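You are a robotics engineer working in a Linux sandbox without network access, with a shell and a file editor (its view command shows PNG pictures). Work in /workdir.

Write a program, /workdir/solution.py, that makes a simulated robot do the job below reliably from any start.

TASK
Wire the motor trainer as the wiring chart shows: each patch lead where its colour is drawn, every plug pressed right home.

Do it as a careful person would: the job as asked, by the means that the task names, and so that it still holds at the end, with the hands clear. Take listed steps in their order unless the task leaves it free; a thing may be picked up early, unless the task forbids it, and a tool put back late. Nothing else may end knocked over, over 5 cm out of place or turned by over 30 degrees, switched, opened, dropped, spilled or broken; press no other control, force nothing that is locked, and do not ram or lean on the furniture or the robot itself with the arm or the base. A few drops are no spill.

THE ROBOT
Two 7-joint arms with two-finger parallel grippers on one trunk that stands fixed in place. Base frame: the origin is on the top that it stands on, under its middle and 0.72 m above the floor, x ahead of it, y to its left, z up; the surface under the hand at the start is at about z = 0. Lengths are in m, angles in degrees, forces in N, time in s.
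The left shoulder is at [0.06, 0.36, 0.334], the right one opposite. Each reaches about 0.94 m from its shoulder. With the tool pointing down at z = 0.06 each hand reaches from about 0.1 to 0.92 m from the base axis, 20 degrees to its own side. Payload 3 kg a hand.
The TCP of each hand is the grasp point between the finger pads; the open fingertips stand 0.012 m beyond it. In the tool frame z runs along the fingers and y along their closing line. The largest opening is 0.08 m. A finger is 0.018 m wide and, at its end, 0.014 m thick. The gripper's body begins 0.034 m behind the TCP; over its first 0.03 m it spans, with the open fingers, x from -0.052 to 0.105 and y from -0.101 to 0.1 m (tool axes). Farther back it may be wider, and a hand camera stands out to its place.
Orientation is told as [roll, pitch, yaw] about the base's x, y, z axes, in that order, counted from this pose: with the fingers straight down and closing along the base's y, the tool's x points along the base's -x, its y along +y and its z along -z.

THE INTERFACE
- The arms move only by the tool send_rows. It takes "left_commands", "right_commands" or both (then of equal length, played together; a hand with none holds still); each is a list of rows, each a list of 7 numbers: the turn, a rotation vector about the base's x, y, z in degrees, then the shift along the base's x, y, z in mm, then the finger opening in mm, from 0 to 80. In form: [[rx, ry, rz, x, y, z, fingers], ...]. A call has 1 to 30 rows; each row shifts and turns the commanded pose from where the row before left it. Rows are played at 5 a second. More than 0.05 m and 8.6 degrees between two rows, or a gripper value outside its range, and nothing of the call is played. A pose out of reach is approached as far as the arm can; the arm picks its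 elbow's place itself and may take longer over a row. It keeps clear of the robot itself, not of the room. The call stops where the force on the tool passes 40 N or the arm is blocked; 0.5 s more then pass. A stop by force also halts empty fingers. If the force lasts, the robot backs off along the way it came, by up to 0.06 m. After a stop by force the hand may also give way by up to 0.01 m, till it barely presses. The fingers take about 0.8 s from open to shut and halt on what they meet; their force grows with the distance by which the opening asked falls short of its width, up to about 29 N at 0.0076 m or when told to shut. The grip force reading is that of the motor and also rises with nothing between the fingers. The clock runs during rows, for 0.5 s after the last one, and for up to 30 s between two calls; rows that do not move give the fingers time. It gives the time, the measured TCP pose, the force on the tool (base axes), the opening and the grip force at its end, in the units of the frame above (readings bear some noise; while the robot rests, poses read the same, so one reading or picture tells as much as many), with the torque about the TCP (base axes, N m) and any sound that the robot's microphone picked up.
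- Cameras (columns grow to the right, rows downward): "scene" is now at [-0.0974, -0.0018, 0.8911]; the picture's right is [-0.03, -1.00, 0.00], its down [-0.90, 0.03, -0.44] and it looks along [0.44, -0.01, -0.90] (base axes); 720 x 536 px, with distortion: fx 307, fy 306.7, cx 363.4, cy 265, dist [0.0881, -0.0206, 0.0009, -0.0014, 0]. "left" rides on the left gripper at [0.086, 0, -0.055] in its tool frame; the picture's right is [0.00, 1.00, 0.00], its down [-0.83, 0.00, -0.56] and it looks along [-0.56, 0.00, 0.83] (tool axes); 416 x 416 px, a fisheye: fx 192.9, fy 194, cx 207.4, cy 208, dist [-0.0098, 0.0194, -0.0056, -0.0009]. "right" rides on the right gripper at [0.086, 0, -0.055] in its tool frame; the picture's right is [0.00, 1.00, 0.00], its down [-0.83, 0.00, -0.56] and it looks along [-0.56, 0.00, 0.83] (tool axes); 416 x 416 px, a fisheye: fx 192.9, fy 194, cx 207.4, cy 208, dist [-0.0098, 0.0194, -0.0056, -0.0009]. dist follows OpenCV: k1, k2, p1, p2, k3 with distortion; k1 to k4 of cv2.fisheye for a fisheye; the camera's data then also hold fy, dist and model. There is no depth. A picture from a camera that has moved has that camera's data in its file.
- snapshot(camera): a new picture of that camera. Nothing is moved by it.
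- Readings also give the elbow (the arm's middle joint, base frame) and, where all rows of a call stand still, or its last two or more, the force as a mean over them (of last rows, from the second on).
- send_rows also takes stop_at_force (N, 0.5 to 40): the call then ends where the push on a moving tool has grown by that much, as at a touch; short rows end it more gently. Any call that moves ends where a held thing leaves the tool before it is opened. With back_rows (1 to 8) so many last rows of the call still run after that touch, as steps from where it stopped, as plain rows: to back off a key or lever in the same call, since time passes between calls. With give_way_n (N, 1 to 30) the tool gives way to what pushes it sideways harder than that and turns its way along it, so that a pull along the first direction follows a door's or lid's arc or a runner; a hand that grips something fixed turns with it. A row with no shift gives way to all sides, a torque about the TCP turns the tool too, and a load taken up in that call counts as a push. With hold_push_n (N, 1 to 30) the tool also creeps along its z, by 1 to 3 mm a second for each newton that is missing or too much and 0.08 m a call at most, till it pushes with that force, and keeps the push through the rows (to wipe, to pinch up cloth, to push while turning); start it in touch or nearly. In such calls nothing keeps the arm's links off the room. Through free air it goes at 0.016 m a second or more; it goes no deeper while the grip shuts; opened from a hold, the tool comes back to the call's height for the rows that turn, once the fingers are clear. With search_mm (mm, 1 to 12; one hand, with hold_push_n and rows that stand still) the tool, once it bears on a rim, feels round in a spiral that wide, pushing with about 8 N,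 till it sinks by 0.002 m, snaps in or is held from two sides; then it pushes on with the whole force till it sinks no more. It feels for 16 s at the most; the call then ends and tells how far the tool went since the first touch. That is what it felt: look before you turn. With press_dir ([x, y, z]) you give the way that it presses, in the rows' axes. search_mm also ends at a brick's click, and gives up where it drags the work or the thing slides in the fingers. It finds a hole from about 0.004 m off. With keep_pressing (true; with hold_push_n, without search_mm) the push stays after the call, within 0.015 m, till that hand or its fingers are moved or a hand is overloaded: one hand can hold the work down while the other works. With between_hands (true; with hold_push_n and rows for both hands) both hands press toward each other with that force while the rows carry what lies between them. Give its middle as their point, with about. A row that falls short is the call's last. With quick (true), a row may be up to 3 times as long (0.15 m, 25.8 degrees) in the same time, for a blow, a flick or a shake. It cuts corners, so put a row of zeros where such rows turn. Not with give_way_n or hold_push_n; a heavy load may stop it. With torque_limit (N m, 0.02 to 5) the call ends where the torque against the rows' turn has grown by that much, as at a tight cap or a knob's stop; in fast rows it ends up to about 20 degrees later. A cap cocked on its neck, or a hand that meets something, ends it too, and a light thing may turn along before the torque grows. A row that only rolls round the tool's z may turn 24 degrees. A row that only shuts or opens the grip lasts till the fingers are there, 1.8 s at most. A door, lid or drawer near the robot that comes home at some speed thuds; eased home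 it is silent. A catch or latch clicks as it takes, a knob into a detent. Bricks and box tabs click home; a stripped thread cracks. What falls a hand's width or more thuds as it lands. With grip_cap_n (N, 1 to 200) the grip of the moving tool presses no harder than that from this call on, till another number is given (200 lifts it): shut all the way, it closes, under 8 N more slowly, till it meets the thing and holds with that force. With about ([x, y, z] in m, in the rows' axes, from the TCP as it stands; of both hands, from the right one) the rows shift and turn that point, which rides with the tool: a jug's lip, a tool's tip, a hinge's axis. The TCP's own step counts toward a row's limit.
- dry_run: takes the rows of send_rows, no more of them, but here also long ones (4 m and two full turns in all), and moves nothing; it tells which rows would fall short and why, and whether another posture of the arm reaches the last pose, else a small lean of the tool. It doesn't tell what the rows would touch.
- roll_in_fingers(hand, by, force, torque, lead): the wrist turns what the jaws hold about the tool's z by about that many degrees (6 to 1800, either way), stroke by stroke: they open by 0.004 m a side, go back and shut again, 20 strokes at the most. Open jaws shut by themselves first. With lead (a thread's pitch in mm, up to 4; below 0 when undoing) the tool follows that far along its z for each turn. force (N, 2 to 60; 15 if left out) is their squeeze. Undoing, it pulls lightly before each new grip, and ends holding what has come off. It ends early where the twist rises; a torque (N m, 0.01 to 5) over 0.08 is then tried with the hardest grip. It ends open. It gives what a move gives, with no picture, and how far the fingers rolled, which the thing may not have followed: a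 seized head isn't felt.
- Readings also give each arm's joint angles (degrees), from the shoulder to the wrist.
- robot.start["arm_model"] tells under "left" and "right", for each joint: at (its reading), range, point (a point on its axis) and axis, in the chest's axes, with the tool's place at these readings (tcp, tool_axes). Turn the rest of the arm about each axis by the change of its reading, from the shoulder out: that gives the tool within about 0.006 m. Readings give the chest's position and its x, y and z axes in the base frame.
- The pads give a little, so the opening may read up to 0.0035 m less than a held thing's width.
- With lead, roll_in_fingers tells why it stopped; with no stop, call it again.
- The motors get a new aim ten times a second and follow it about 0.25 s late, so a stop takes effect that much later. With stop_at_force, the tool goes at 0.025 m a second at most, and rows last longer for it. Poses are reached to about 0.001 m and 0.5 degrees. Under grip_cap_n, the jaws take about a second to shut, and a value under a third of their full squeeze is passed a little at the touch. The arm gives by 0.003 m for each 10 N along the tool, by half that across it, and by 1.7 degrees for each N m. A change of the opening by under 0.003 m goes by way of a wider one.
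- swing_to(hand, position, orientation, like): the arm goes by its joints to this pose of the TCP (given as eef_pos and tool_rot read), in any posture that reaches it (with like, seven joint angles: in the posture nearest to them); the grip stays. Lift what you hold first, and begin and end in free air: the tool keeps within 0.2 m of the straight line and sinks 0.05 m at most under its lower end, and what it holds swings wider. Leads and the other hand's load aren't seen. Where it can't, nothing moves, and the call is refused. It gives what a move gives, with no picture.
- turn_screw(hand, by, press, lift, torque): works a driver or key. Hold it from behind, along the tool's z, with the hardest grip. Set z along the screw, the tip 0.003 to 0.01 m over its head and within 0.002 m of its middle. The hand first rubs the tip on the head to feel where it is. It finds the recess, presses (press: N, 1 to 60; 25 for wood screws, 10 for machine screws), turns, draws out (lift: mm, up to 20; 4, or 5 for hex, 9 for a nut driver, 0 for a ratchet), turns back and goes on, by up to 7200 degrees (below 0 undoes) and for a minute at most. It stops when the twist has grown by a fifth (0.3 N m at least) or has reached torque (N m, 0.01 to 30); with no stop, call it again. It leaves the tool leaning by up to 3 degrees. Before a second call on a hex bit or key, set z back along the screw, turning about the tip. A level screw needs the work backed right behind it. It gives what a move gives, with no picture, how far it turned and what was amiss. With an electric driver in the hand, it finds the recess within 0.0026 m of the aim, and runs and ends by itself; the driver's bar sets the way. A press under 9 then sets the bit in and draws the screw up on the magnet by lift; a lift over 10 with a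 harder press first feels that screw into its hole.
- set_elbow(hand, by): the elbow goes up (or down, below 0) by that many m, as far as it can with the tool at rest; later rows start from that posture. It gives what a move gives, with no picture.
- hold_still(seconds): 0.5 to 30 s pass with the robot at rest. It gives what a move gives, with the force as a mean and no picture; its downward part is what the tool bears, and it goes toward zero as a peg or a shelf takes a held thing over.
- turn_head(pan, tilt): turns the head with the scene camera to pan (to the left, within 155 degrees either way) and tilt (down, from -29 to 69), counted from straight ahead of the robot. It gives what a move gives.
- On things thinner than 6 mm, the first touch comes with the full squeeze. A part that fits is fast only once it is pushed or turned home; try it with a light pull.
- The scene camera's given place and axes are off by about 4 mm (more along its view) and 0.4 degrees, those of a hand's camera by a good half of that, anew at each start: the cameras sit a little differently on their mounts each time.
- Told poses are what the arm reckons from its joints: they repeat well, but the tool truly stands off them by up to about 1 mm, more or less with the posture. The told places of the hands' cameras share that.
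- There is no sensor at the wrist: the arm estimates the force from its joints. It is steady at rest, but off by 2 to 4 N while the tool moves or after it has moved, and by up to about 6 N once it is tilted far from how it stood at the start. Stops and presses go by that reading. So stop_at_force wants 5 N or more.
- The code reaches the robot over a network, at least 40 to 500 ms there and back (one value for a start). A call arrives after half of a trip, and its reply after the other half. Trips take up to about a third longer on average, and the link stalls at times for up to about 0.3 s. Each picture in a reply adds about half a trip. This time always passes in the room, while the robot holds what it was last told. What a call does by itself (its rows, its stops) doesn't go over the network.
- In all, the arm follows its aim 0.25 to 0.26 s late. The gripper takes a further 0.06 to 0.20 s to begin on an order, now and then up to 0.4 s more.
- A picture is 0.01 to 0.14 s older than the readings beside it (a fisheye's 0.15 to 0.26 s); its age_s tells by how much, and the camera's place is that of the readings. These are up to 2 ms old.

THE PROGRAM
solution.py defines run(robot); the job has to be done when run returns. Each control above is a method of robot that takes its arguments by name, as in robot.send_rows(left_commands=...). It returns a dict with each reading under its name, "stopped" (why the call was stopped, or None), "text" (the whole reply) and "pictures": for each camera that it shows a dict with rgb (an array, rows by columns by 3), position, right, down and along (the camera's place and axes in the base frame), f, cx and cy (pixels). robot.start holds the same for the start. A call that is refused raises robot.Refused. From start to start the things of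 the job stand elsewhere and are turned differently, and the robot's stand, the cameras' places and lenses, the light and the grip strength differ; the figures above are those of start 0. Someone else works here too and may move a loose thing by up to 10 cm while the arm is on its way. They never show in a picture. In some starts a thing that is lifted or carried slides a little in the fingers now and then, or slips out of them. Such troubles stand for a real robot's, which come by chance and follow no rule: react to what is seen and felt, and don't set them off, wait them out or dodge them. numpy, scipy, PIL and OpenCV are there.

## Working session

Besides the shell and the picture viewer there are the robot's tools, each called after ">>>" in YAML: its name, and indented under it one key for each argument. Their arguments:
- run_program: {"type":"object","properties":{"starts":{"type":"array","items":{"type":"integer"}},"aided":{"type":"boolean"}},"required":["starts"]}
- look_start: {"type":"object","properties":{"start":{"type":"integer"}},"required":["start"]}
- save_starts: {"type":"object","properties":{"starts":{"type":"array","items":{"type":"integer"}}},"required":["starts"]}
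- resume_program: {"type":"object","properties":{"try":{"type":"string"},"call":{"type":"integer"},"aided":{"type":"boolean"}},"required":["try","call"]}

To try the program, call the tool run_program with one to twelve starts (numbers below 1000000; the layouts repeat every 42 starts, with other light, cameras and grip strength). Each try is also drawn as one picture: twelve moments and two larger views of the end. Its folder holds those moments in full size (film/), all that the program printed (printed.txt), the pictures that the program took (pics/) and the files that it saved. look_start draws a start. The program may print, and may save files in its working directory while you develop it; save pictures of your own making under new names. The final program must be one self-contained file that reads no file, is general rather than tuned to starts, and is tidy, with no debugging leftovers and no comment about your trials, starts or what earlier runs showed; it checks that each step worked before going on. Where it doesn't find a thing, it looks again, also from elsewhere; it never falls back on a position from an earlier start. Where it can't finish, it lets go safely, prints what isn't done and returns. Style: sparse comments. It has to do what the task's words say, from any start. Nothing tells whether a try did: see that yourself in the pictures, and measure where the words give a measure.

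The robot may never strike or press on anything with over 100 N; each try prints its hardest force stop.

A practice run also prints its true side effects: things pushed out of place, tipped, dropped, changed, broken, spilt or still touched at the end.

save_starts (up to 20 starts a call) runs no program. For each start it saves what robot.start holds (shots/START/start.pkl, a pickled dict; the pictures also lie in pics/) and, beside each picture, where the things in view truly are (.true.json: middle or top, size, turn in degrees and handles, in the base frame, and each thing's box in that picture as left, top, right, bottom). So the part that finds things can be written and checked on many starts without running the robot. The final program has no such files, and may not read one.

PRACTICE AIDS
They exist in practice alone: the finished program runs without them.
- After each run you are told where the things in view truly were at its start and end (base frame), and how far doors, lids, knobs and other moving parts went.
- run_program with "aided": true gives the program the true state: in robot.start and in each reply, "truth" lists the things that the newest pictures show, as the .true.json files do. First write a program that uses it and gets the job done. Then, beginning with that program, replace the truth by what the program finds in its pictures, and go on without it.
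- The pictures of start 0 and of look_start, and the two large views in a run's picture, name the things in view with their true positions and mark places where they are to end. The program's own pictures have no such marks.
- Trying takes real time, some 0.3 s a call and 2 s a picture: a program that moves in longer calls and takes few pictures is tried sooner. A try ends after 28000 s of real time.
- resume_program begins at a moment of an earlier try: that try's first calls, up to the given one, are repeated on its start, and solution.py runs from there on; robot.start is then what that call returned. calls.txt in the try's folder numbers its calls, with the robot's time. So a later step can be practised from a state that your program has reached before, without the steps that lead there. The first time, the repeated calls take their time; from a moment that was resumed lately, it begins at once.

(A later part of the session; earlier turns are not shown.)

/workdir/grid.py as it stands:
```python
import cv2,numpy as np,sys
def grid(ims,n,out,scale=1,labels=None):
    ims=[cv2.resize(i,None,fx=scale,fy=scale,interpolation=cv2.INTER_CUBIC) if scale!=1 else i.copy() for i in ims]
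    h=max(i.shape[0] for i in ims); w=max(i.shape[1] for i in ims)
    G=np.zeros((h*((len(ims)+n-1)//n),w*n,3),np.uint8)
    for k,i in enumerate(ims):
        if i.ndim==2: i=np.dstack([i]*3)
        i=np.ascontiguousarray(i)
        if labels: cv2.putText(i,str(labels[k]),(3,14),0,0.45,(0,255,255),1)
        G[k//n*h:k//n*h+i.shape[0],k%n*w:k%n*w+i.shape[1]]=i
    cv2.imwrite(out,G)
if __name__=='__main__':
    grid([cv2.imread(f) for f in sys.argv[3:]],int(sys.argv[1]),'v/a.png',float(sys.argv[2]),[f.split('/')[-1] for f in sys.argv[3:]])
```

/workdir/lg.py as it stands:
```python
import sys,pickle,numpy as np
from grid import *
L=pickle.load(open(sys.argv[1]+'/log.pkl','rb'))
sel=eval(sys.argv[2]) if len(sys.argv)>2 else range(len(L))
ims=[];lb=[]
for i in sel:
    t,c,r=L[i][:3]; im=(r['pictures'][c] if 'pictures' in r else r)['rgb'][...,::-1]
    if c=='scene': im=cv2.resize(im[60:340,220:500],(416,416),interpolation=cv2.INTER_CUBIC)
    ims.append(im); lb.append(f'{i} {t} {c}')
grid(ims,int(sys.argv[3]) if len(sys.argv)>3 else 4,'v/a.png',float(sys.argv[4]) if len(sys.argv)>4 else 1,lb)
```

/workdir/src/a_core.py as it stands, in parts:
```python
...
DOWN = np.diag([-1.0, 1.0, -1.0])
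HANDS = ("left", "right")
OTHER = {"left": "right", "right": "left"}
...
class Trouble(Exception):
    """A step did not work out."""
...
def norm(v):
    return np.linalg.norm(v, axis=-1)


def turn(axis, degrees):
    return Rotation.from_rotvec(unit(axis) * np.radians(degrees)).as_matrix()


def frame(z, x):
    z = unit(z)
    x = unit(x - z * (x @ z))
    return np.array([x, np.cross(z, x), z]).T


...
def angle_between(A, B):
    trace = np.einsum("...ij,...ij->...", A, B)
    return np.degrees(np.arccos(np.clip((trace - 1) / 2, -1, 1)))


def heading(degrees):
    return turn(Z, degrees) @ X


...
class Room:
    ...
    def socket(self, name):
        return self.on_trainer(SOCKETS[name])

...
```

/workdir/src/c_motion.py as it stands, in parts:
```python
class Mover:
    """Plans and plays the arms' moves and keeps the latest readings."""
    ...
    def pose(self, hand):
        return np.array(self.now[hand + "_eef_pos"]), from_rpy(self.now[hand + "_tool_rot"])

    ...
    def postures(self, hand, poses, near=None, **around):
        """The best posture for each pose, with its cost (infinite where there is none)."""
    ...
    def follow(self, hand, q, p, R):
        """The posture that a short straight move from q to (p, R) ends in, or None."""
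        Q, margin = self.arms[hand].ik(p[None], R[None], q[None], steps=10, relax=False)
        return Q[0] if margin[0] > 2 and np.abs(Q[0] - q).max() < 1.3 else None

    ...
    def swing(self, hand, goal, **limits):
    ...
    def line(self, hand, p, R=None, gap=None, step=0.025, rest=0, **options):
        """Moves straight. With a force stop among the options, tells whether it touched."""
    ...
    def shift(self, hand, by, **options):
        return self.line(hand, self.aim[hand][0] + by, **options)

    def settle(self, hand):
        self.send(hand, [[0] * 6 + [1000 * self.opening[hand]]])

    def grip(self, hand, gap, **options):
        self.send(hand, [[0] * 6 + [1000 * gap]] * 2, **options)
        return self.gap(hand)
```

View /workdir/start0/pics/000_scene.png

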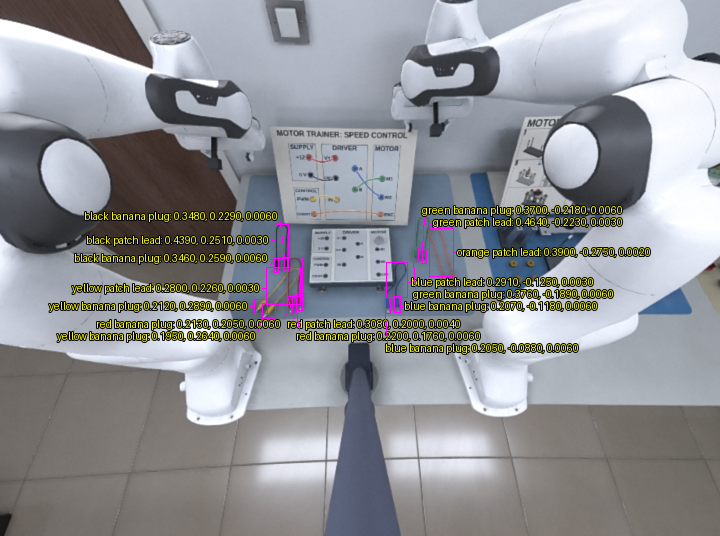

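```bash
cd /workdir && python3 lg.py runs/007_start0 "range(12)" 4 1 && cp v/a.png v/b.png; cat runs/007_start0/calls.txt; cat runs/010_start0/printed.txt | cut -c1-250
```

```text
1 1.6 s send_rows
2 3.7 s send_rows
3 6.2 s send_rows
4 7.2 s send_rows
5 8.1 s send_rows
6 8.2 s snapshot
7 9.0 s send_rows
8 10.3 s send_rows
9 11.1 s send_rows
10 11.1 s snapshot
11 12.1 s send_rows
12 12.2 s snapshot
13 13.4 s send_rows
14 14.3 s send_rows
15 14.4 s snapshot
16 17.9 s send_rows
17 18.9 s send_rows
18 18.9 s snapshot
19 22.4 s send_rows
20 23.3 s send_rows
21 23.4 s snapshot
22 23.5 s snapshot
23 23.6 s snapshot
24 24.6 s send_rows
25 25.6 s send_rows
26 25.6 s snapshot
27 25.7 s snapshot
28 27.4 s send_rows
29 28.4 s send_rows
30 28.5 s snapshot
31 28.6 s snapshot
32 28.7 s snapshot
 t 54.5 left [0.4248, 0.0988, 0.0588] [-0.6, 15.4, 90.2] F [2.6, -1.8, 9.8] gap 0.0107 29.4 q [26.3, 18.1, 12.9, 146.5, 53.6, 9.6, 75.9] None
   TRUTH [([0.425, 0.098, 0.045], 0.0, 1)] None
 t 55.4 left [0.4249, 0.0988, 0.0588] [-0.6, 15.4, 90.1] F [1.3, -1.2, 16.4] gap 0.0107 29.0 q [26.3, 18.1, 12.8, 146.5, 53.5, 9.6, 76.0] None
   TRUTH [([0.425, 0.098, 0.045], 0.0, 1)] None
 t 56.4 left [0.4249, 0.0988, 0.0587] [-0.6, 15.4, 90.1] F [-0.6, -1.2, 22.7] gap 0.0107 29.5 q [26.3, 18.1, 12.8, 146.5, 53.5, 9.6, 75.9] None
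   TRUTH [([0.425, 0.098, 0.045], 0.0, 1)] None
 t 57.5 left [0.4249, 0.0988, 0.0587] [-0.6, 15.4, 90.1] F [1.1, -1.6, 17.0] gap 0.0107 28.5 q [26.4, 18.1, 12.8, 146.5, 53.5, 9.6, 76.0] None
   TRUTH [([0.425, 0.098, 0.045], 0.0, 1)] None
 t 58.4 left [0.4249, 0.0988, 0.0587] [-0.6, 15.3, 90.2] F [2.8, -2.2, 11.3] gap 0.0107 29.4 q [26.4, 18.1, 12.8, 146.5, 53.4, 9.6, 76.1] None
   TRUTH [([0.425, 0.098, 0.045], 0.0, 1)] None
 t 59.4 left [0.4248, 0.0988, 0.0588] [-0.6, 15.3, 90.2] F [3.9, -2.4, 6.1] gap 0.0107 29.3 q [26.4, 18.1, 12.8, 146.5, 53.4, 9.6, 76.1] None
   TRUTH [([0.425, 0.098, 0.045], 0.0, 1)] None
 t 60.4 left [0.4248, 0.0988, 0.0588] [-0.6, 15.3, 90.2] F [5.3, -2.8, 0.5] gap 0.0107 28.9 q [26.4, 18.1, 12.8, 146.5, 53.5, 9.6, 76.1] None
   TRUTH [([0.425, 0.098, 0.045], 1.0, 1)] None
 t 61.3 left [0.4247, 0.0988, 0.0589] [-0.6, 15.4, 90.2] F [7.3, -3.3, -0.5] gap 0.0107 28.6 q [26.4, 18.1, 12.8, 146.5, 53.5, 9.5, 76.1] None
   TRUTH [([0.425, 0.098, 0.045], 1.0, 1)] None
 t 62.3 left [0.4244, 0.0988, 0.0598] [-0.6, 15.3, 90.2] F [8.1, -3.3, -2.6] gap 0.0107 28.6 q [26.5, 17.9, 12.7, 146.6, 53.4, 9.6, 76.3] None
   TRUTH [([0.425, 0.098, 0.046], 1.0, 2)] None
 t 63.2 left [0.4247, 0.099, 0.0615] [-0.5, 15.3, 90.1] F [6.1, -2.4, -2.2] gap 0.0107 29.0 q [26.8, 17.5, 12.3, 146.8, 52.7, 10.1, 76.8] None
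   TRUTH [([0.425, 0.099, 0.048], 0.0, 2)] None
 t 64.2 left [0.4245, 0.099, 0.0651] [-0.5, 15.4, 90.1] F [5.1, -3.1, 0.1] gap 0.0107 29.3 q [27.0, 16.8, 11.9, 147.1, 52.1, 10.5, 77.5] None
   TRUTH [([0.425, 0.099, 0.051], 0.0, 2)] None
 t 65.2 left [0.4243, 0.0989, 0.0674] [-0.5, 15.4, 90.2] F [4.2, -2.6, -1.3] gap 0.0107 28.4 q [27.2, 16.3, 11.7, 147.2, 51.7, 10.8, 77.9] None
   TRUTH [([0.425, 0.099, 0.054], 1.0, 2)] None
```

View /workdir/v/b.png

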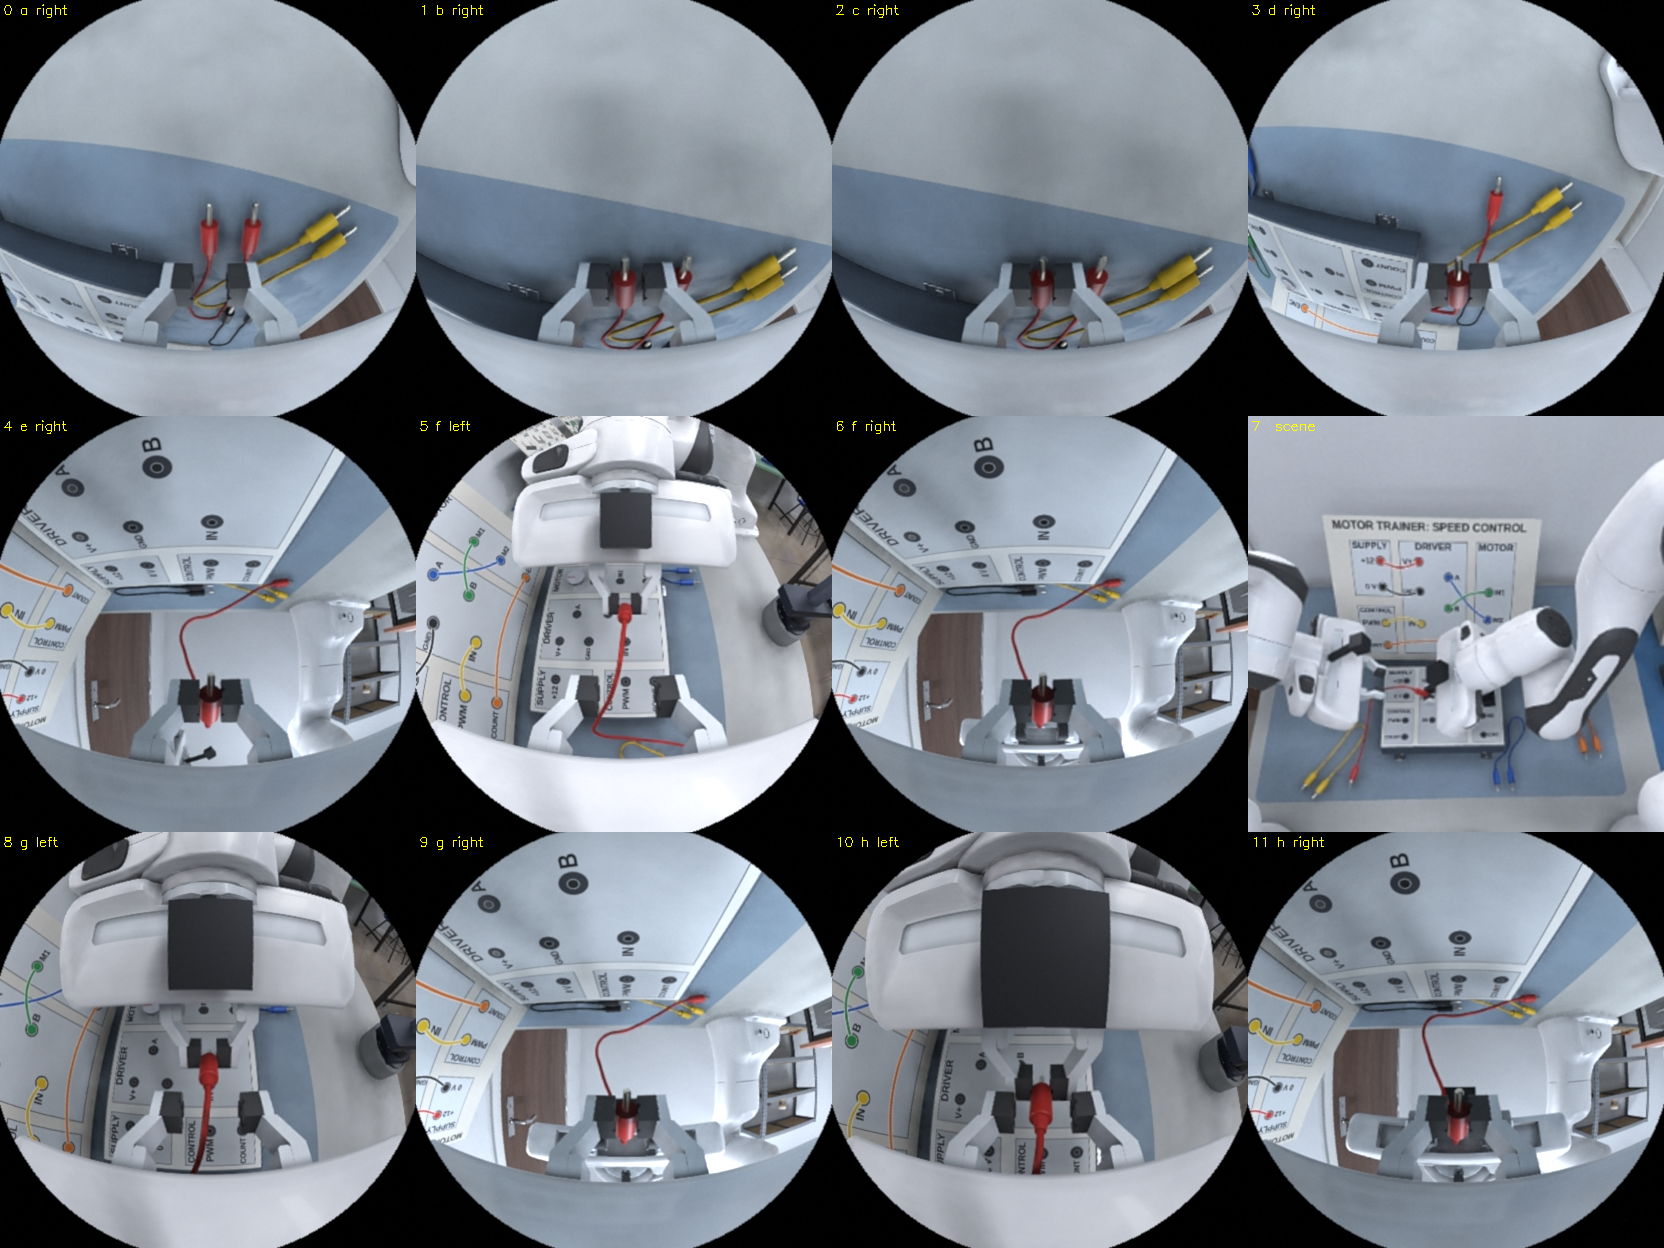

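```bash
cd /workdir && python3 - <<'E'
import json,pickle
print(json.dumps(json.load(open('shots/0/pics/000_scene.true.json')))[:1500])
L=pickle.load(open('runs/011_start0/log.pkl','rb'))
r=L[0][2]; print(r.keys()); print({k:v for k,v in r['pictures']['right'].items() if k!='rgb'})
st=pickle.load(open('shots/0/start.pkl','rb')); print(st.keys())
E
tail -30 runs/011_start0/printed.txt | cut -c1-400; cat runs/010_start0/calls.txt | tail -5
```

```text
{"time_s": 0.0, "things": [{"name": "red patch lead", "centre": [0.308, 0.2, 0.004], "corners": [[0.235, 0.21, 0.006], [0.242, 0.181, 0.006], [0.368, 0.192, 0.002], [0.368, 0.214, 0.002]], "top_z": 0.006, "box": [287, 257, 302, 296]}, {"name": "red banana plug", "centre": [0.213, 0.205, 0.006], "size": [0.011, 0.011, 0.05], "yaw": -77.0, "tilt": 90, "foot_top_z": [0.0, 0.011], "box": [287, 296, 292, 313]}, {"name": "red banana plug", "centre": [0.22, 0.176, 0.006], "size": [0.011, 0.011, 0.05], "yaw": -77.0, "tilt": 90, "foot_top_z": [0.0, 0.011], "box": [296, 294, 302, 310]}, {"name": "black patch lead", "centre": [0.439, 0.251, 0.003], "corners": [[0.369, 0.261, 0.006], [0.371, 0.231, 0.006], [0.499, 0.245, 0.002], [0.499, 0.265, 0.002]], "top_z": 0.006, "box": [275, 224, 288, 258]}, {"name": "black banana plug", "centre": [0.346, 0.259, 0.006], "size": [0.011, 0.011, 0.05], "yaw": -85.0, "tilt": 90, "foot_top_z": [0.0, 0.011], "box": [274, 258, 278, 272]}, {"name": "black banana plug", "centre": [0.348, 0.229, 0.006], "size": [0.011, 0.011, 0.05], "yaw": -85.0, "tilt": 90, "foot_top_z": [0.0, 0.011], "box": [284, 257, 288, 271]}, {"name": "yellow patch lead", "centre": [0.28, 0.226, 0.003], "corners": [[0.214, 0.252, 0.006], [0.326, 0.185, 0.002], [0.336, 0.203, 0.002], [0.231, 0.276, 0.006]], "top_z": 0.006, "box": [266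, 267, 300, 304]}, {"name": "yellow banana plug", "centre": [0.212, 0.289, 0.006], "size": [0.011, 0.011, 0.05], "yaw": -124.0, "tilt": 90, "foot_top_z": [
dict_keys(['stopped', 'text', 'taken', 'pictures'])
{'position': array([0.3174, 0.0202, 0.2504]), 'right': array([ 3.e-04,  1.e+00, -1.e-04]), 'down': array([ 9.693e-01, -3.000e-04,  2.458e-01]), 'along': array([ 2.458e-01, -1.000e-04, -9.693e-01]), 'f': 192.9, 'cx': 207.4, 'cy': 208.0, 'fy': 194.0, 'dist': array([-0.0098,  0.0194, -0.0056, -0.0009]), 'model': 'fisheye', 'age_s': 0.213}
dict_keys(['stopped', 'text', 'clock', 'left_eef_pos', 'left_tool_rot', 'left_ft_force', 'left_moment', 'left_finger_gap', 'left_grasp_force', 'left_joint angles', 'left_elbow', 'right_eef_pos', 'right_tool_rot', 'right_ft_force', 'right_moment', 'right_finger_gap', 'right_grasp_force', 'right_joint angles', 'right_elbow', 'chest position', 'chest axes', 'head pan, tilt', 'pictures', 'arm_model'])
want [0.39 0.02 0.14] [ 0. 20.  0.] [ 22.  14.  20. 132.  11.  51.  34.] 0.0 dt 1.0 0.5
 t 28.6 left [0.3901, 0.0202, 0.1397] [0.2, 20.2, 0.1] F [0.5, 1.1, 0.8] gap 0.0799 0.1 q [19.6, 14.0, 22.3, 131.3, 10.2, 51.3, 34.6] None
want [ 0.37 -0.01  0.15] [  0.  20. -60.] [ 24.  17.  28. 125. -12.  60.  -0.] 0.0 dt 1.7 0.6
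 t 31.3 left [0.3698, -0.0101, 0.1506] [0.2, 20.1, -60.1] F [-0.2, 1.9, -0.1] gap 0.0799 0.0 q [24.2, 16.9, 27.4, 125.1, -12.2, 60.6, -0.2] None
want [0.35 0.05 0.15] [ 0. 20. 90.] [ 13.  -3.  37. 156.  54.  18.  89.] 0.0 dt 2.9 1.3
 t 35.2 left [0.3494, 0.0503, 0.1502] [-0.2, 20.0, 90.1] F [0.4, -0.2, -0.7] gap 0.0799 0.1 q [23.1, -2.6, 26.9, 156.2, 53.7, 17.1, 89.7] None
want [0.42 0.02 0.16] [0. 0. 0.] [ 23.   8.  20. 138.  -5.  35.  47.] 0.0 dt 2.2 0.9
 t 38.4 left [0.4201, 0.0199, 0.1599] [-0.1, 0.2, -0.2] F [0.2, 1.4, -0.7] gap 0.0799 0.0 q [20.9, 8.0, 22.1, 138.1, -4.9, 34.7, 46.6] None
want [0.42 0.4  0.3 ] [0. 0. 0.] [ -4. -31.  -3. 154.  -2.  57.  -5.] 0.0 dt 2.3 0.8
 t 43.7 left [0.4194, 0.4004, 0.3005] [0.1, 0.1, -0.1] F [-0.3, 2.6, -1.3] gap 0.0115 0.1 q [-3.6, -31.2, -2.7, 154.1, -1.7, 57.1, -5.0] None
clock: 43.7
left_eef_pos: [0.4194, 0.4004, 0.3005]
left_tool_rot: [0.1, 0.1, -0.1]
left_ft_force: [-0.3, 2.6, -1.3]
left_moment: [-0.31, -0.07, -0.05]
left_finger_gap: 0.0115
left_grasp_force: 0.1
left_joint angles: [-3.6, -31.2, -2.7, 154.1, -1.7, 57.1, -5.0]
left_elbow: [-0.033, 0.3579, 0.647]
right_eef_pos: [0.4201, -0.3999, 0.2996]
right_tool_rot: [0.1, 0.1, 0.0]
right_ft_force: [-0.5, 0.5, -0.5]
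right_moment: [-0.03, -0.1, 0.04]
right_finger_gap: 0.0111
right_grasp_force: 0.0
right_joint angles: [11.4, -32.4, -17.3, 153.9, -10.7, 57.9, 2.4]
right_elbow: [-0.0359, -0.4041, 0.6429]
chest position: [-0.0002, -0.0001, 0.3341]
chest axes: [[1.0, 0.0002, 0.0], [-0.0002, 1.0, 0.0], [0.0, 0.0, 1.0]]
head pan, tilt: [-1.7, 63.9]
70 61.3 s send_rows
71 62.3 s send_rows
72 63.2 s send_rows
73 64.2 s send_rows
74 65.2 s send_rows
```

```bash
cd /workdir && cat > dev.py <<'E'


class Spy:
    """Development only: logs every call."""
    def __init__(self, robot):
        self.r = robot; self.start = robot.start; self.Refused = robot.Refused
        self.log = []; self.last = robot.start; self.tag = ''; self.n = 0
        self.out = open('trace.txt', 'w')
    def note(self, *a):
        with np.printoptions(precision=4, suppress=True, linewidth=200):
            print('[%d %.0fs]' % (self.n, self.last.get('clock', 0)), *a, file=self.out); self.out.flush()
    def __getattr__(self, name):
        def call(**k):
            r = getattr(self.r, name)(**k); self.n += 1
            if name == 'snapshot':
                self.log.append((self.tag, k['camera'], dict(r, now={a: b for a, b in self.last.items() if a not in ('pictures', 'arm_model', 'truth')}, n=self.n)))
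                self.note('snap', len(self.log) - 1, k['camera'], self.tag)
            else:
                self.last = r
                h = k.get('hand') or ('left' if 'left_commands' in k else 'right')
                heard = [l for l in r['text'].split('\n') if 'heard' in l]
                self.note('   ', name, h, r[h + '_eef_pos'], r[h + '_tool_rot'], 'F', r[h + '_ft_force'], 'gap', r[h + '_finger_gap'], r['stopped'] or '', *heard)
            return r
        return call
    def save(self):
        import pickle
        pickle.dump(self.log, open('log.pkl', 'wb'))
E
cat > e6.py <<'E'
def truth_plugs(reply, colour):
    out = []
    for t in reply['truth']:
        if t['name'] == colour + ' banana plug':
            a, b = np.radians(t.get('yaw', 0) + 90), np.radians(t.get('tilt', 0))
            u = -np.array([np.sin(b) * np.cos(a), np.sin(b) * np.sin(a), np.cos(b)])
            out.append((np.array(t['centre']) + 0.009 * u, u))
    return out

def meet(F, az, be, al, roll):
    w = heading(az); b = np.radians(be)
    z1 = -w * np.sin(b) - Z * np.cos(b); u = w * np.cos(b) - Z * np.sin(b)
    G = (F + 0.011 * u - 0.008 * z1, frame(z1, u))
    R = frame(u, turn(u, roll) @ -z1) @ turn(Y, -al)
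    return G, (F - 0.021 * u, R), u

def run(robot):
    r = Spy(robot)
    try: job(r)
    except Exception:
        import traceback; traceback.print_exc()
    r.save()

def job(r):
    m = Mover(r); m.room.trainer = np.array([0.3635, 0.020, 0])
    m.room.chart = (np.array([0.595, 0.033, 0.133]), frame(np.array([-0.81, 0, 0.59]), Z))
    side = dict(left=1, right=-1)
    def snap(c, tag):
        r.tag = tag; return r.snapshot(camera=c)
    def go(h, p, R, **k):
        Q, c = m.postures(h, [(np.array(p), R)])
        if not np.isfinite(c[0]): raise Trouble('no posture')
        m.swing(h, Q[0], **k)
    def park(h): go(h, [0.36, 0.42 * side[h], 0.3], turn(Z, 0) @ DOWN, floor=0.12)
    for h in HANDS: park(h)
    for colour, socks, G in (('red', ('+12', 'V+'), 'right'), ('blue', ('M2', 'A'), 'left'), ('black', ('0 V', 'GND'), 'right')):
        T = OTHER[G]; anchor = None
        for sock in socks:
            S = m.room.socket(sock)
            P = [p for p in truth_plugs(snap('scene', 'find'), colour) if p[1][2] > -0.9]
            r.note(P)
            F, u = min(P, key=lambda p: norm(p[0] - S))
            if anchor is None: anchor = [p[0] for p in P if p[0] is not F][0]
            R = frame(-Z + u * u[2], u)
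            at = F + 0.011 * u - 0.008 * R[:, 2]
            m.grip(G, 0.022)
            go(G, at + Z * 0.07, R, floor=0.12); m.settle(G); snap(G, 'hover')
            m.line(G, at + Z * 0.02, rest=1); snap(G, 'low')
            m.line(G, at, stop_at_force=8)
            r.note('gap', m.grip(G, 0)); snap(G, 'held')
            m.shift(G, Z * 0.08); snap('scene', 'lifted')
            s = side[T]; C = []
            for x in (0.26, 0.3, 0.34, 0.38):
                for y in (0.06, 0.11, 0.16):
                    for az in (-110, -90, -70):
                        Fh = np.array([x, y * s, 0.14])
                        if norm(Fh - anchor) < 0.22:
                            C.append(meet(Fh, az * s, 45, 15, -90 * s))
            QG, cG = m.postures(G, [c[0] for c in C], other=False)
            QT, cT = m.postures(T, [c[1] for c in C], other=False, gap=0.026)
            cost = cG + cT + 3 * norm(np.array([c[1][0] for c in C]) - anchor)
            i = cost.argmin(); g, t, uh = C[i]; r.note('meet', cost[i], np.isfinite(cost).sum(), g[0], uh, t[1][:, 0], np.degrees(QG[i]), np.degrees(QT[i]))
            m.swing(G, QG[i], floor=0.08, anchor=anchor, reach=0.24); snap(G, 'meet')
            m.grip(T, 0.026)
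            back = t[0] - 0.06 * t[1][:, 2]
            m.swing(T, m.follow(T, QT[i], back, t[1]), floor=0.12, meeting=True); m.settle(T)
            snap(T, 'pre'); snap('scene', 'pre')
            m.line(T, t[0] - 0.02 * t[1][:, 2], t[1])
            r.note('touch', m.line(T, t[0], stop_at_force=8, rest=1)); snap(T, 'at'); snap(G, 'at')
            r.note('gap', m.grip(T, 0)); snap(T, 'both')
            m.grip(G, 0.02); m.shift(G, -0.06 * g[1][:, 2], rest=2); snap(G, 'after'); rep = snap(T, 'after')
            Fl = t[1].T @ (0.021 * uh); ul = t[1].T @ uh
            pT, RT = m.pose(T)
            for f, w in truth_plugs(rep, colour): r.note('in hand', RT.T @ (f - pT), RT.T @ w, 'nominal', Fl, ul)
            park(G)
            C = []
            for yaw in range(0, 360, 15):
                R = frame(-Z, heading(yaw)) @ turn(Y, -15)
                C.append((S - R @ Fl, R))
            Q, c = m.postures(T, C, gap=0.02); c += angle_between(np.array([R for _, R in C]), t[1]) / 90
            i = c.argmin(); p, R = C[i]; r.note('insert', c[i], i * 15, np.degrees(Q[i]))
            m.swing(T, m.follow(T, Q[i], p + Z * 0.05, R), floor=0.1, anchor=anchor, reach=0.25)
            m.line(T, p + Z * 0.025, R, rest=2); snap(T, 'over')
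            m.line(T, p - Z * 0.008, stop_at_force=16); r.note('depth', m.pose(T)[0] - p)
            m.settle(T); snap(T, 'in')
            m.grip(T, 0.02); m.shift(T, Z * 0.08, rest=1); snap(T, 'out')
            m.room.filled[sock] = colour; anchor = S + Z * 0.03
            park(T)
    snap('scene', 'end')
E
cat src/a_core.py src/c_motion.py dev.py e6.py > solution.py; python3 -c "
exec(open('solution.py').read())
for s in (1,-1):
    g,t,u=meet(np.array([.3,0,.14]),-90*s,45,15,-90*s); print(t[1][:,0],u)"
```

```text
[ 0.96592583 -0.1830127  -0.1830127 ] [ 1.11087967e-12 -7.07106781e-01 -7.07106781e-01]
[ 0.96592583  0.1830127  -0.1830127 ] [ 1.11087967e-12  7.07106781e-01 -7.07106781e-01]
```

```bash
cd /workdir && sed -i 's/45, 15, -90 \* s))/45, 15, 90 * s))/' e6.py && cat src/a_core.py src/c_motion.py dev.py e6.py > solution.py
```

```text
(no output)
```

>>> run_program:
  starts: [0]
  aided: true

```text
start 0: the program ran to its end; ended at 92 s after 81 calls; force stops 0; side effects: red patch lead a is still touched; red patch lead is still touched; picture: runs/012_start0/film.png
truly, at the start (base frame, m): red patch lead middle [0.308, 0.2, 0.004]; red banana plug middle [0.213, 0.205, 0.006], turned -77.0 degrees; red banana plug middle [0.22, 0.176, 0.006], turned -77.0 degrees; black patch lead middle [0.439, 0.251, 0.003]; black banana plug middle [0.346, 0.259, 0.006], turned -85.0 degrees; black banana plug middle [0.348, 0.229, 0.006], turned -85.0 degrees; yellow patch lead middle [0.28, 0.226, 0.003]; yellow banana plug middle [0.212, 0.289, 0.006], turned -124.0 degrees; yellow banana plug middle [0.195, 0.264, 0.006], turned -124.0 degrees; blue patch lead middle [0.291, -0.125, 0.003]; blue banana plug middle [0.205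, -0.088, 0.006], turned -87.0 degrees; blue banana plug middle [0.207, -0.118, 0.006], turned -87.0 degrees; green patch lead middle [0.464, -0.223, 0.003]; green banana plug middle [0.376, -0.189, 0.006], turned -102.0 degrees; green banana plug middle [0.37, -0.218, 0.006], turned -102.0 degrees; orange patch lead middle [0.39, -0.275, 0.002]
truly, at the end (base frame, m): red patch lead middle [0.397, 0.106, 0.076]; red banana plug middle [0.425, 0.042, 0.045], turned -50.0 degrees; red banana plug middle [0.425, 0.098, 0.045], turned -1.0 degrees; black patch lead middle [0.439, 0.251, 0.003]; black banana plug middle [0.346, 0.259, 0.006], turned -85.0 degrees; black banana plug middle [0.348, 0.229, 0.006], turned -85.0 degrees; yellow patch lead middle [0.28, 0.226, 0.003]; yellow banana plug middle [0.212, 0.289, 0.006], turned -124.0 degrees; yellow banana plug middle [0.195, 0.264, 0.006], turned -124.0 degrees; blue patch lead middle [0.291, -0.125, 0.003]; blue banana plug middle [0.205, -0.088, 0.006], turned -87.0 degrees; blue banana plug middle [0.207, -0.118, 0.006], turned -87.0 degrees; green patch lead middle [0.464, -0.223, 0.003]; green banana plug middle [0.376, -0.189, 0.006], turned -102.0 degrees; green banana plug middle [0.37, -0.218, 0.006], turned -102.0 degrees; orange patch lead middle [0.39, -0.275, 0.002]
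Traceback (most recent call last):
  File "solution.py", line 440, in run
    try: job(r)
         ~~~^^^
  File "solution.py", line 505, in job
    m.line(T, p - Z * 0.008, stop_at_force=16); r.note('depth', m.pose(T)[0] - p)
    ~~~~~~^^^^^^^^^^^^^^^^^^^^^^^^^^^^^^^^^^^^
  File "solution.py", line 383, in line
    self.check_arrival(hand)
    ~~~~~~~~~~~~~~~~~~^^^^^^
  File "solution.py", line 356, in check_arrival
    raise Trouble(f"the {hand} arm did not get where it was sent")
<run_path>.Trouble: the left arm did not get where it was sent
```

```bash
cd /workdir; cut -c1-220 runs/012_start0/trace.txt; python3 lg.py runs/012_start0 "[1,2,3,4,5,6,7,8,9,10,11,12,13,14,15,16]" 4 1
```

```text
[1 2s]     swing_to left [0.36, 0.4197, 0.2999] [0.3, -0.3, -0.1] F [-0.1, 0.7, -1.2] gap 0.0799 
[2 4s]     swing_to right [0.3595, -0.4202, 0.2998] [-0.1, -0.1, -0.3] F [0.4, 0.6, 0.2] gap 0.0799 
[3 4s] snap 0 scene find
[3 4s] [(array([0.2042, 0.203 , 0.006 ]), array([-0.9744, -0.225 , -0.    ])), (array([0.2112, 0.174 , 0.006 ]), array([-0.9744, -0.225 , -0.    ]))]
[4 6s]     send_rows right [0.3599, -0.4201, 0.3] [0.2, -0.2, -0.2] F [0.2, 1.2, 0.4] gap 0.0222 
[5 9s]     swing_to right [0.2003, 0.1722, 0.0835] [-0.1, 0.0, 12.9] F [0.9, 0.2, 0.3] gap 0.0222 
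[6 9s]     send_rows right [0.2008, 0.1718, 0.0837] [0.0, 0.0, 13.0] F [0.4, 0.6, 0.2] gap 0.0222 
[7 9s] snap 1 right hover
[8 11s]     send_rows right [0.2004, 0.171, 0.0339] [0.0, 0.0, 13.0] F [1.0, 0.7, 1.1] gap 0.0222 
[9 11s] snap 2 right low
[10 12s]     send_rows right [0.2005, 0.1716, 0.0137] [0.0, 0.1, 13.0] F [-0.3, 0.0, 0.7] gap 0.0222 
[11 13s]     send_rows right [0.2005, 0.1716, 0.0139] [0.0, 0.0, 12.9] F [-0.7, -0.1, 1.1] gap 0.0026 
[11 13s] gap 0.0026
[12 13s] snap 3 right held
[13 15s]     send_rows right [0.2008, 0.171, 0.0936] [0.0, 0.1, 12.9] F [0.3, 0.3, -0.9] gap 0.0026 
[14 15s] snap 4 scene lifted
[14 15s] meet 2.1046732333198337 17 [0.34   0.0966 0.1379] [ 0.     -0.7071 -0.7071] [-0.9659 -0.183  -0.183 ] [  31.8569   15.7608   26.7269  134.7498  113.501    18.3416 -143.4176] [ -77.0167   26.3175  107.9217  159.6
[15 18s]     send_rows right [0.3398, 0.0963, 0.1385] [-0.2, -45.0, 90.2] F [1.6, -0.1, -0.4] gap 0.0026 
[16 18s] snap 5 right meet
[17 20s]     send_rows left [0.3602, 0.4197, 0.2999] [0.2, -0.1, -0.1] F [-0.2, 2.3, -1.0] gap 0.0263 
[18 22s]     swing_to left [0.4325, 0.2832, 0.3965] [-13.0, -0.4, -6.7] F [1.9, 0.6, 1.0] gap 0.0263 
[19 25s]     swing_to left [0.3246, 0.1663, 0.1956] [-45.9, -10.4, 10.8] F [3.5, 2.4, -1.6] gap 0.0259 
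[20 26s]     send_rows left [0.3249, 0.1662, 0.1956] [-45.9, -10.4, 10.8] F [3.1, 2.3, -1.3] gap 0.0259 
[21 26s] snap 6 left pre
[22 26s] snap 7 scene pre
[23 27s]     send_rows left [0.3352, 0.1387, 0.1687] [-46.1, -10.7, 10.8] F [2.1, 0.8, -0.5] gap 0.0263 
[24 29s]     send_rows left [0.3401, 0.1246, 0.1549] [-46.1, -10.7, 10.8] F [2.6, -0.3, -1.2] gap 0.0263 
[24 29s] touch False
[25 29s] snap 8 left at
[26 29s] snap 9 right at
[27 30s]     send_rows left [0.3401, 0.1248, 0.1549] [-46.1, -10.7, 10.8] F [2.9, -0.4, -1.2] gap 0.0107 
[27 30s] gap 0.0107
[28 30s] snap 10 left both
[29 32s]     send_rows right [0.3399, 0.0962, 0.1381] [-0.1, -45.0, 90.0] F [1.1, 0.0, -1.1] gap 0.0196 
[30 33s]     send_rows right [0.3394, 0.0531, 0.18] [-0.2, -45.0, 90.0] F [1.4, 0.2, -0.7] gap 0.0196 
[31 33s] snap 11 right after
[32 33s] snap 12 left after
[32 33s] in hand [0.1519 0.164  0.0072] [-0.8867  0.4591 -0.0557] nominal [ 0.0054 -0.      0.0203] [ 0.2588 -0.      0.9659]
[32 33s] in hand [0.0057 0.     0.0206] [ 0.2614 -0.0178  0.9651] nominal [ 0.0054 -0.      0.0203] [ 0.2588 -0.      0.9659]
[33 36s]     swing_to right [0.3602, -0.4203, 0.3007] [0.1, -0.3, 0.0] F [0.5, -0.5, -0.8] gap 0.0196 
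[33 36s] insert 1.2426682331097851 180 [ 72.6456  21.8662 -28.5958 152.0213  18.1269  -1.9152  28.5792]
[34 40s]     swing_to left [0.3232, 0.1054, 0.215] [-23.9, 8.2, 2.5] F [-0.5, 0.2, -0.8] gap 0.0107 
[35 43s]     swing_to left [0.4247, 0.0993, 0.1089] [0.1, -14.8, 0.1] F [0.8, 1.9, -2.2] gap 0.0107 
[36 45s]     send_rows left [0.425, 0.0991, 0.0839] [0.0, -14.8, 0.2] F [-1.1, 0.6, -1.2] gap 0.0107 
[37 45s] snap 13 left over
[38 47s]     send_rows left [0.4252, 0.0983, 0.0574] [-0.3, -15.2, 0.2] F [-1.0, 1.0, 0.9] gap 0.0107 stopped in row 2 (left hand): the force on the tool changed by as much as was asked; the commanded pose now lies on th
[38 47s] depth [ 0.0006 -0.0009 -0.0016]
[39 48s]     send_rows left [0.4252, 0.0982, 0.0574] [0.0, -15.1, 0.0] F [2.8, -0.8, -2.0] gap 0.0107 
[40 48s] snap 14 left in
[41 50s]     send_rows left [0.4252, 0.0982, 0.0574] [0.0, -15.2, 0.0] F [-0.7, 2.3, -0.1] gap 0.02 
[42 51s]     send_rows left [0.4246, 0.099, 0.1372] [0.0, -15.1, 0.0] F [-0.5, 1.1, -2.9] gap 0.02 
[43 51s] snap 15 left out
[44 55s]     swing_to left [0.3602, 0.4201, 0.2994] [0.0, -0.2, 0.0] F [0.6, 1.7, -1.0] gap 0.02 
[45 55s] snap 16 scene find
[45 55s] [(array([0.238 , 0.1684, 0.006 ]), array([-0.9976, -0.0698, -0.    ]))]
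[46 57s]     send_rows right [0.3605, -0.4201, 0.3005] [0.0, -0.2, 0.1] F [-0.8, -0.2, 0.2] gap 0.0215 
[47 60s]     swing_to right [0.2268, 0.1677, 0.0835] [0.0, -0.1, 4.1] F [-0.2, 0.7, 0.3] gap 0.0215 
[48 60s]     send_rows right [0.2273, 0.1674, 0.0836] [0.1, -0.1, 4.1] F [-0.8, 0.7, 0.1] gap 0.0215 
[49 60s] snap 17 right hover
[50 62s]     send_rows right [0.227, 0.1677, 0.0335] [0.1, -0.1, 4.1] F [-0.1, 0.6, -0.1] gap 0.0215 
[51 62s] snap 18 right low
[52 63s]     send_rows right [0.2274, 0.1676, 0.0142] [0.0, -0.1, 4.1] F [0.1, -0.8, 1.0] gap 0.0215 
[53 65s]     send_rows right [0.2274, 0.1675, 0.0142] [0.0, -0.1, 4.1] F [0.1, -0.7, 1.2] gap 0.0026 
[53 65s] gap 0.0026
[54 65s] snap 19 right held
[55 66s]     send_rows right [0.227, 0.1673, 0.0941] [0.0, -0.1, 4.1] F [0.9, 0.6, -0.9] gap 0.0026 
[56 66s] snap 20 scene lifted
[56 66s] meet 1.3841600333880248 29 [0.38   0.0466 0.1379] [ 0.     -0.7071 -0.7071] [-0.9659 -0.183  -0.183 ] [  25.2546   13.0395   24.6954  138.7331  104.4633   23.8579 -140.5371] [ 20.5281  -2.7406  20.189  155.102  
[57 70s]     send_rows right [0.3797, 0.0474, 0.1374] [0.4, -45.0, 89.9] F [-0.1, 0.4, -1.1] gap 0.0026 
[58 70s] snap 21 right meet
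[59 71s]     send_rows left [0.3604, 0.42, 0.2995] [0.0, -0.2, 0.0] F [1.5, 1.0, -0.8] gap 0.0259 
[60 74s]     swing_to left [0.3646, 0.1165, 0.1958] [-46.1, -10.6, 10.5] F [3.3, 0.8, -2.1] gap 0.0259 
[61 75s]     send_rows left [0.3648, 0.1165, 0.1961] [-46.1, -10.6, 10.5] F [3.1, 1.1, -2.2] gap 0.0259 
[62 75s] snap 22 left pre
[63 75s] snap 23 scene pre
[64 76s]     send_rows left [0.3746, 0.0886, 0.1682] [-46.0, -10.6, 10.9] F [2.4, 0.5, -1.6] gap 0.0259 
[65 78s]     send_rows left [0.3793, 0.0745, 0.1547] [-46.0, -10.6, 10.9] F [1.4, 2.6, -0.3] gap 0.0259 
[65 78s] touch False
[66 78s] snap 24 left at
[67 78s] snap 25 right at
[68 80s]     send_rows left [0.3793, 0.0749, 0.1545] [-45.9, -10.6, 10.9] F [2.1, 3.7, 0.1] gap 0.0115 
[68 80s] gap 0.0115
[69 80s] snap 26 left both
[70 81s]     send_rows right [0.3799, 0.0476, 0.1377] [0.0, -45.0, 90.0] F [0.9, -0.2, -0.2] gap 0.0196 
[71 83s]     send_rows right [0.3794, 0.0052, 0.1794] [0.0, -45.0, 90.0] F [1.3, -0.1, -0.4] gap 0.0196 
[72 83s] snap 27 right after
[73 83s] snap 28 left after
[73 83s] in hand [0.0095 0.0022 0.0172] [0.774  0.2285 0.5905] nominal [ 0.0054 -0.      0.0203] [ 0.2588 -0.      0.9659]
[73 83s] in hand [-0.0266  0.1005  0.077 ] [0.184  0.7071 0.6828] nominal [ 0.0054 -0.      0.0203] [ 0.2588 -0.      0.9659]
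[74 86s]     swing_to right [0.3598, -0.4199, 0.3] [0.0, -0.1, 0.0] F [1.2, 0.1, 0.5] gap 0.0196 
[74 86s] insert 1.0888617362994337 195 [ 75.434   24.1724 -30.7393 143.9101  -8.6521   8.0984  71.1897]
[75 88s]     send_rows left [0.4243, 0.0423, 0.108] [-0.5, -15.3, 15.1] F [-1.0, 4.0, -1.9] gap 0.0115 
[76 90s]     send_rows left [0.4249, 0.0422, 0.0838] [0.2, -14.9, 15.0] F [1.3, 1.9, -2.2] gap 0.0115 
[77 90s] snap 29 left over
[78 92s]     send_rows left [0.4244, 0.0417, 0.0571] [0.2, -15.0, 15.0] F [-3.0, 5.4, 12.8] gap 0.0115  heard: snap
```

View /workdir/v/a.png

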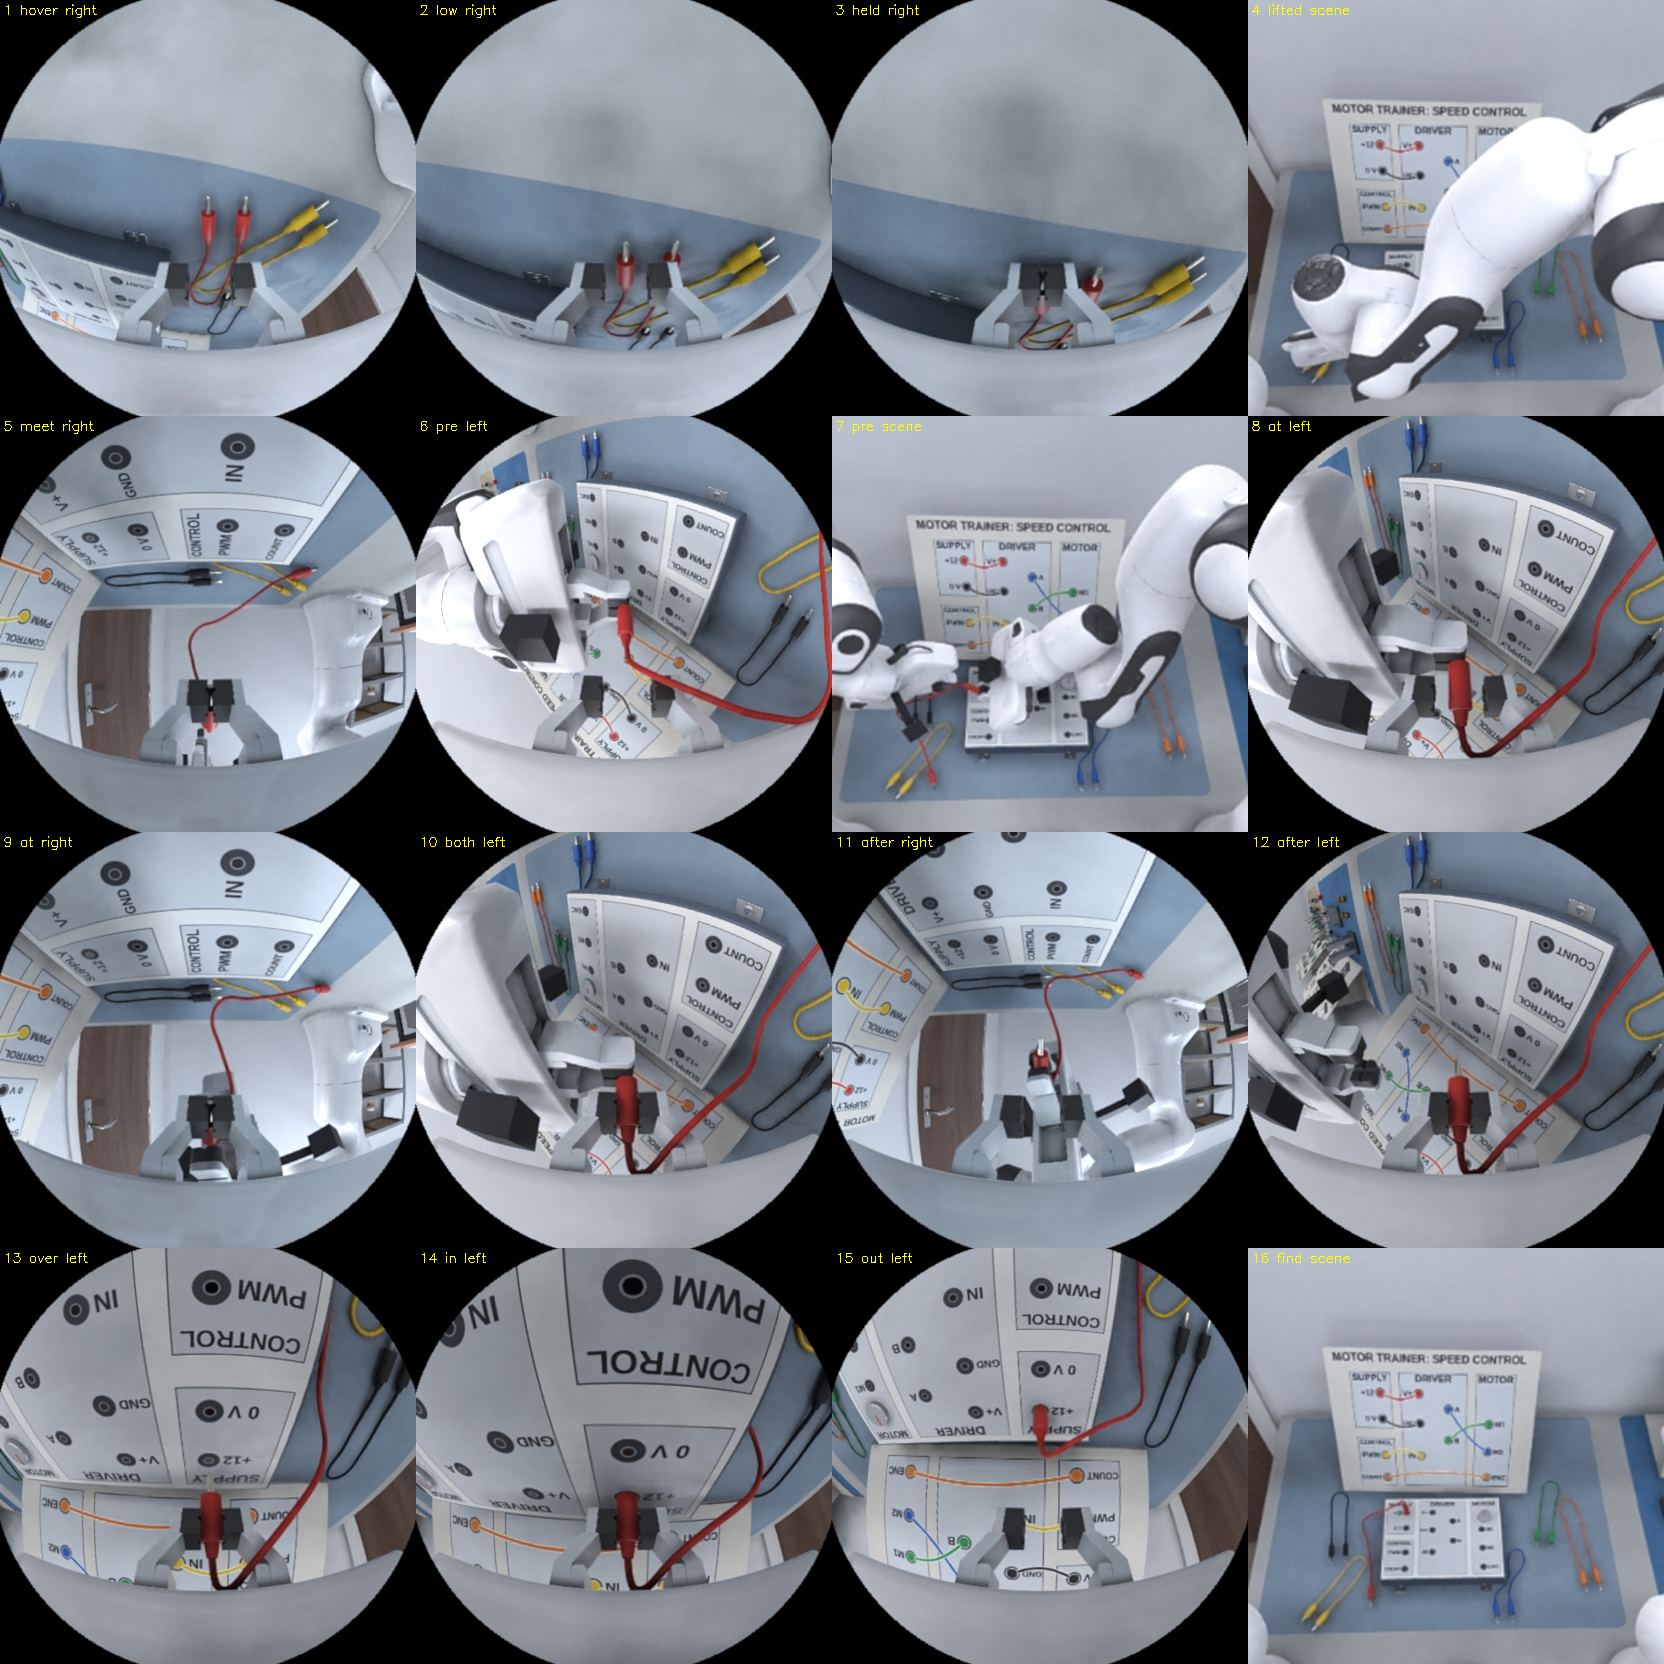

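```bash
cd /workdir && python3 lg.py runs/012_start0 "[19,21,22,23,24,25,26,27,28,29]" 4 1
```

```text
(no output)
```

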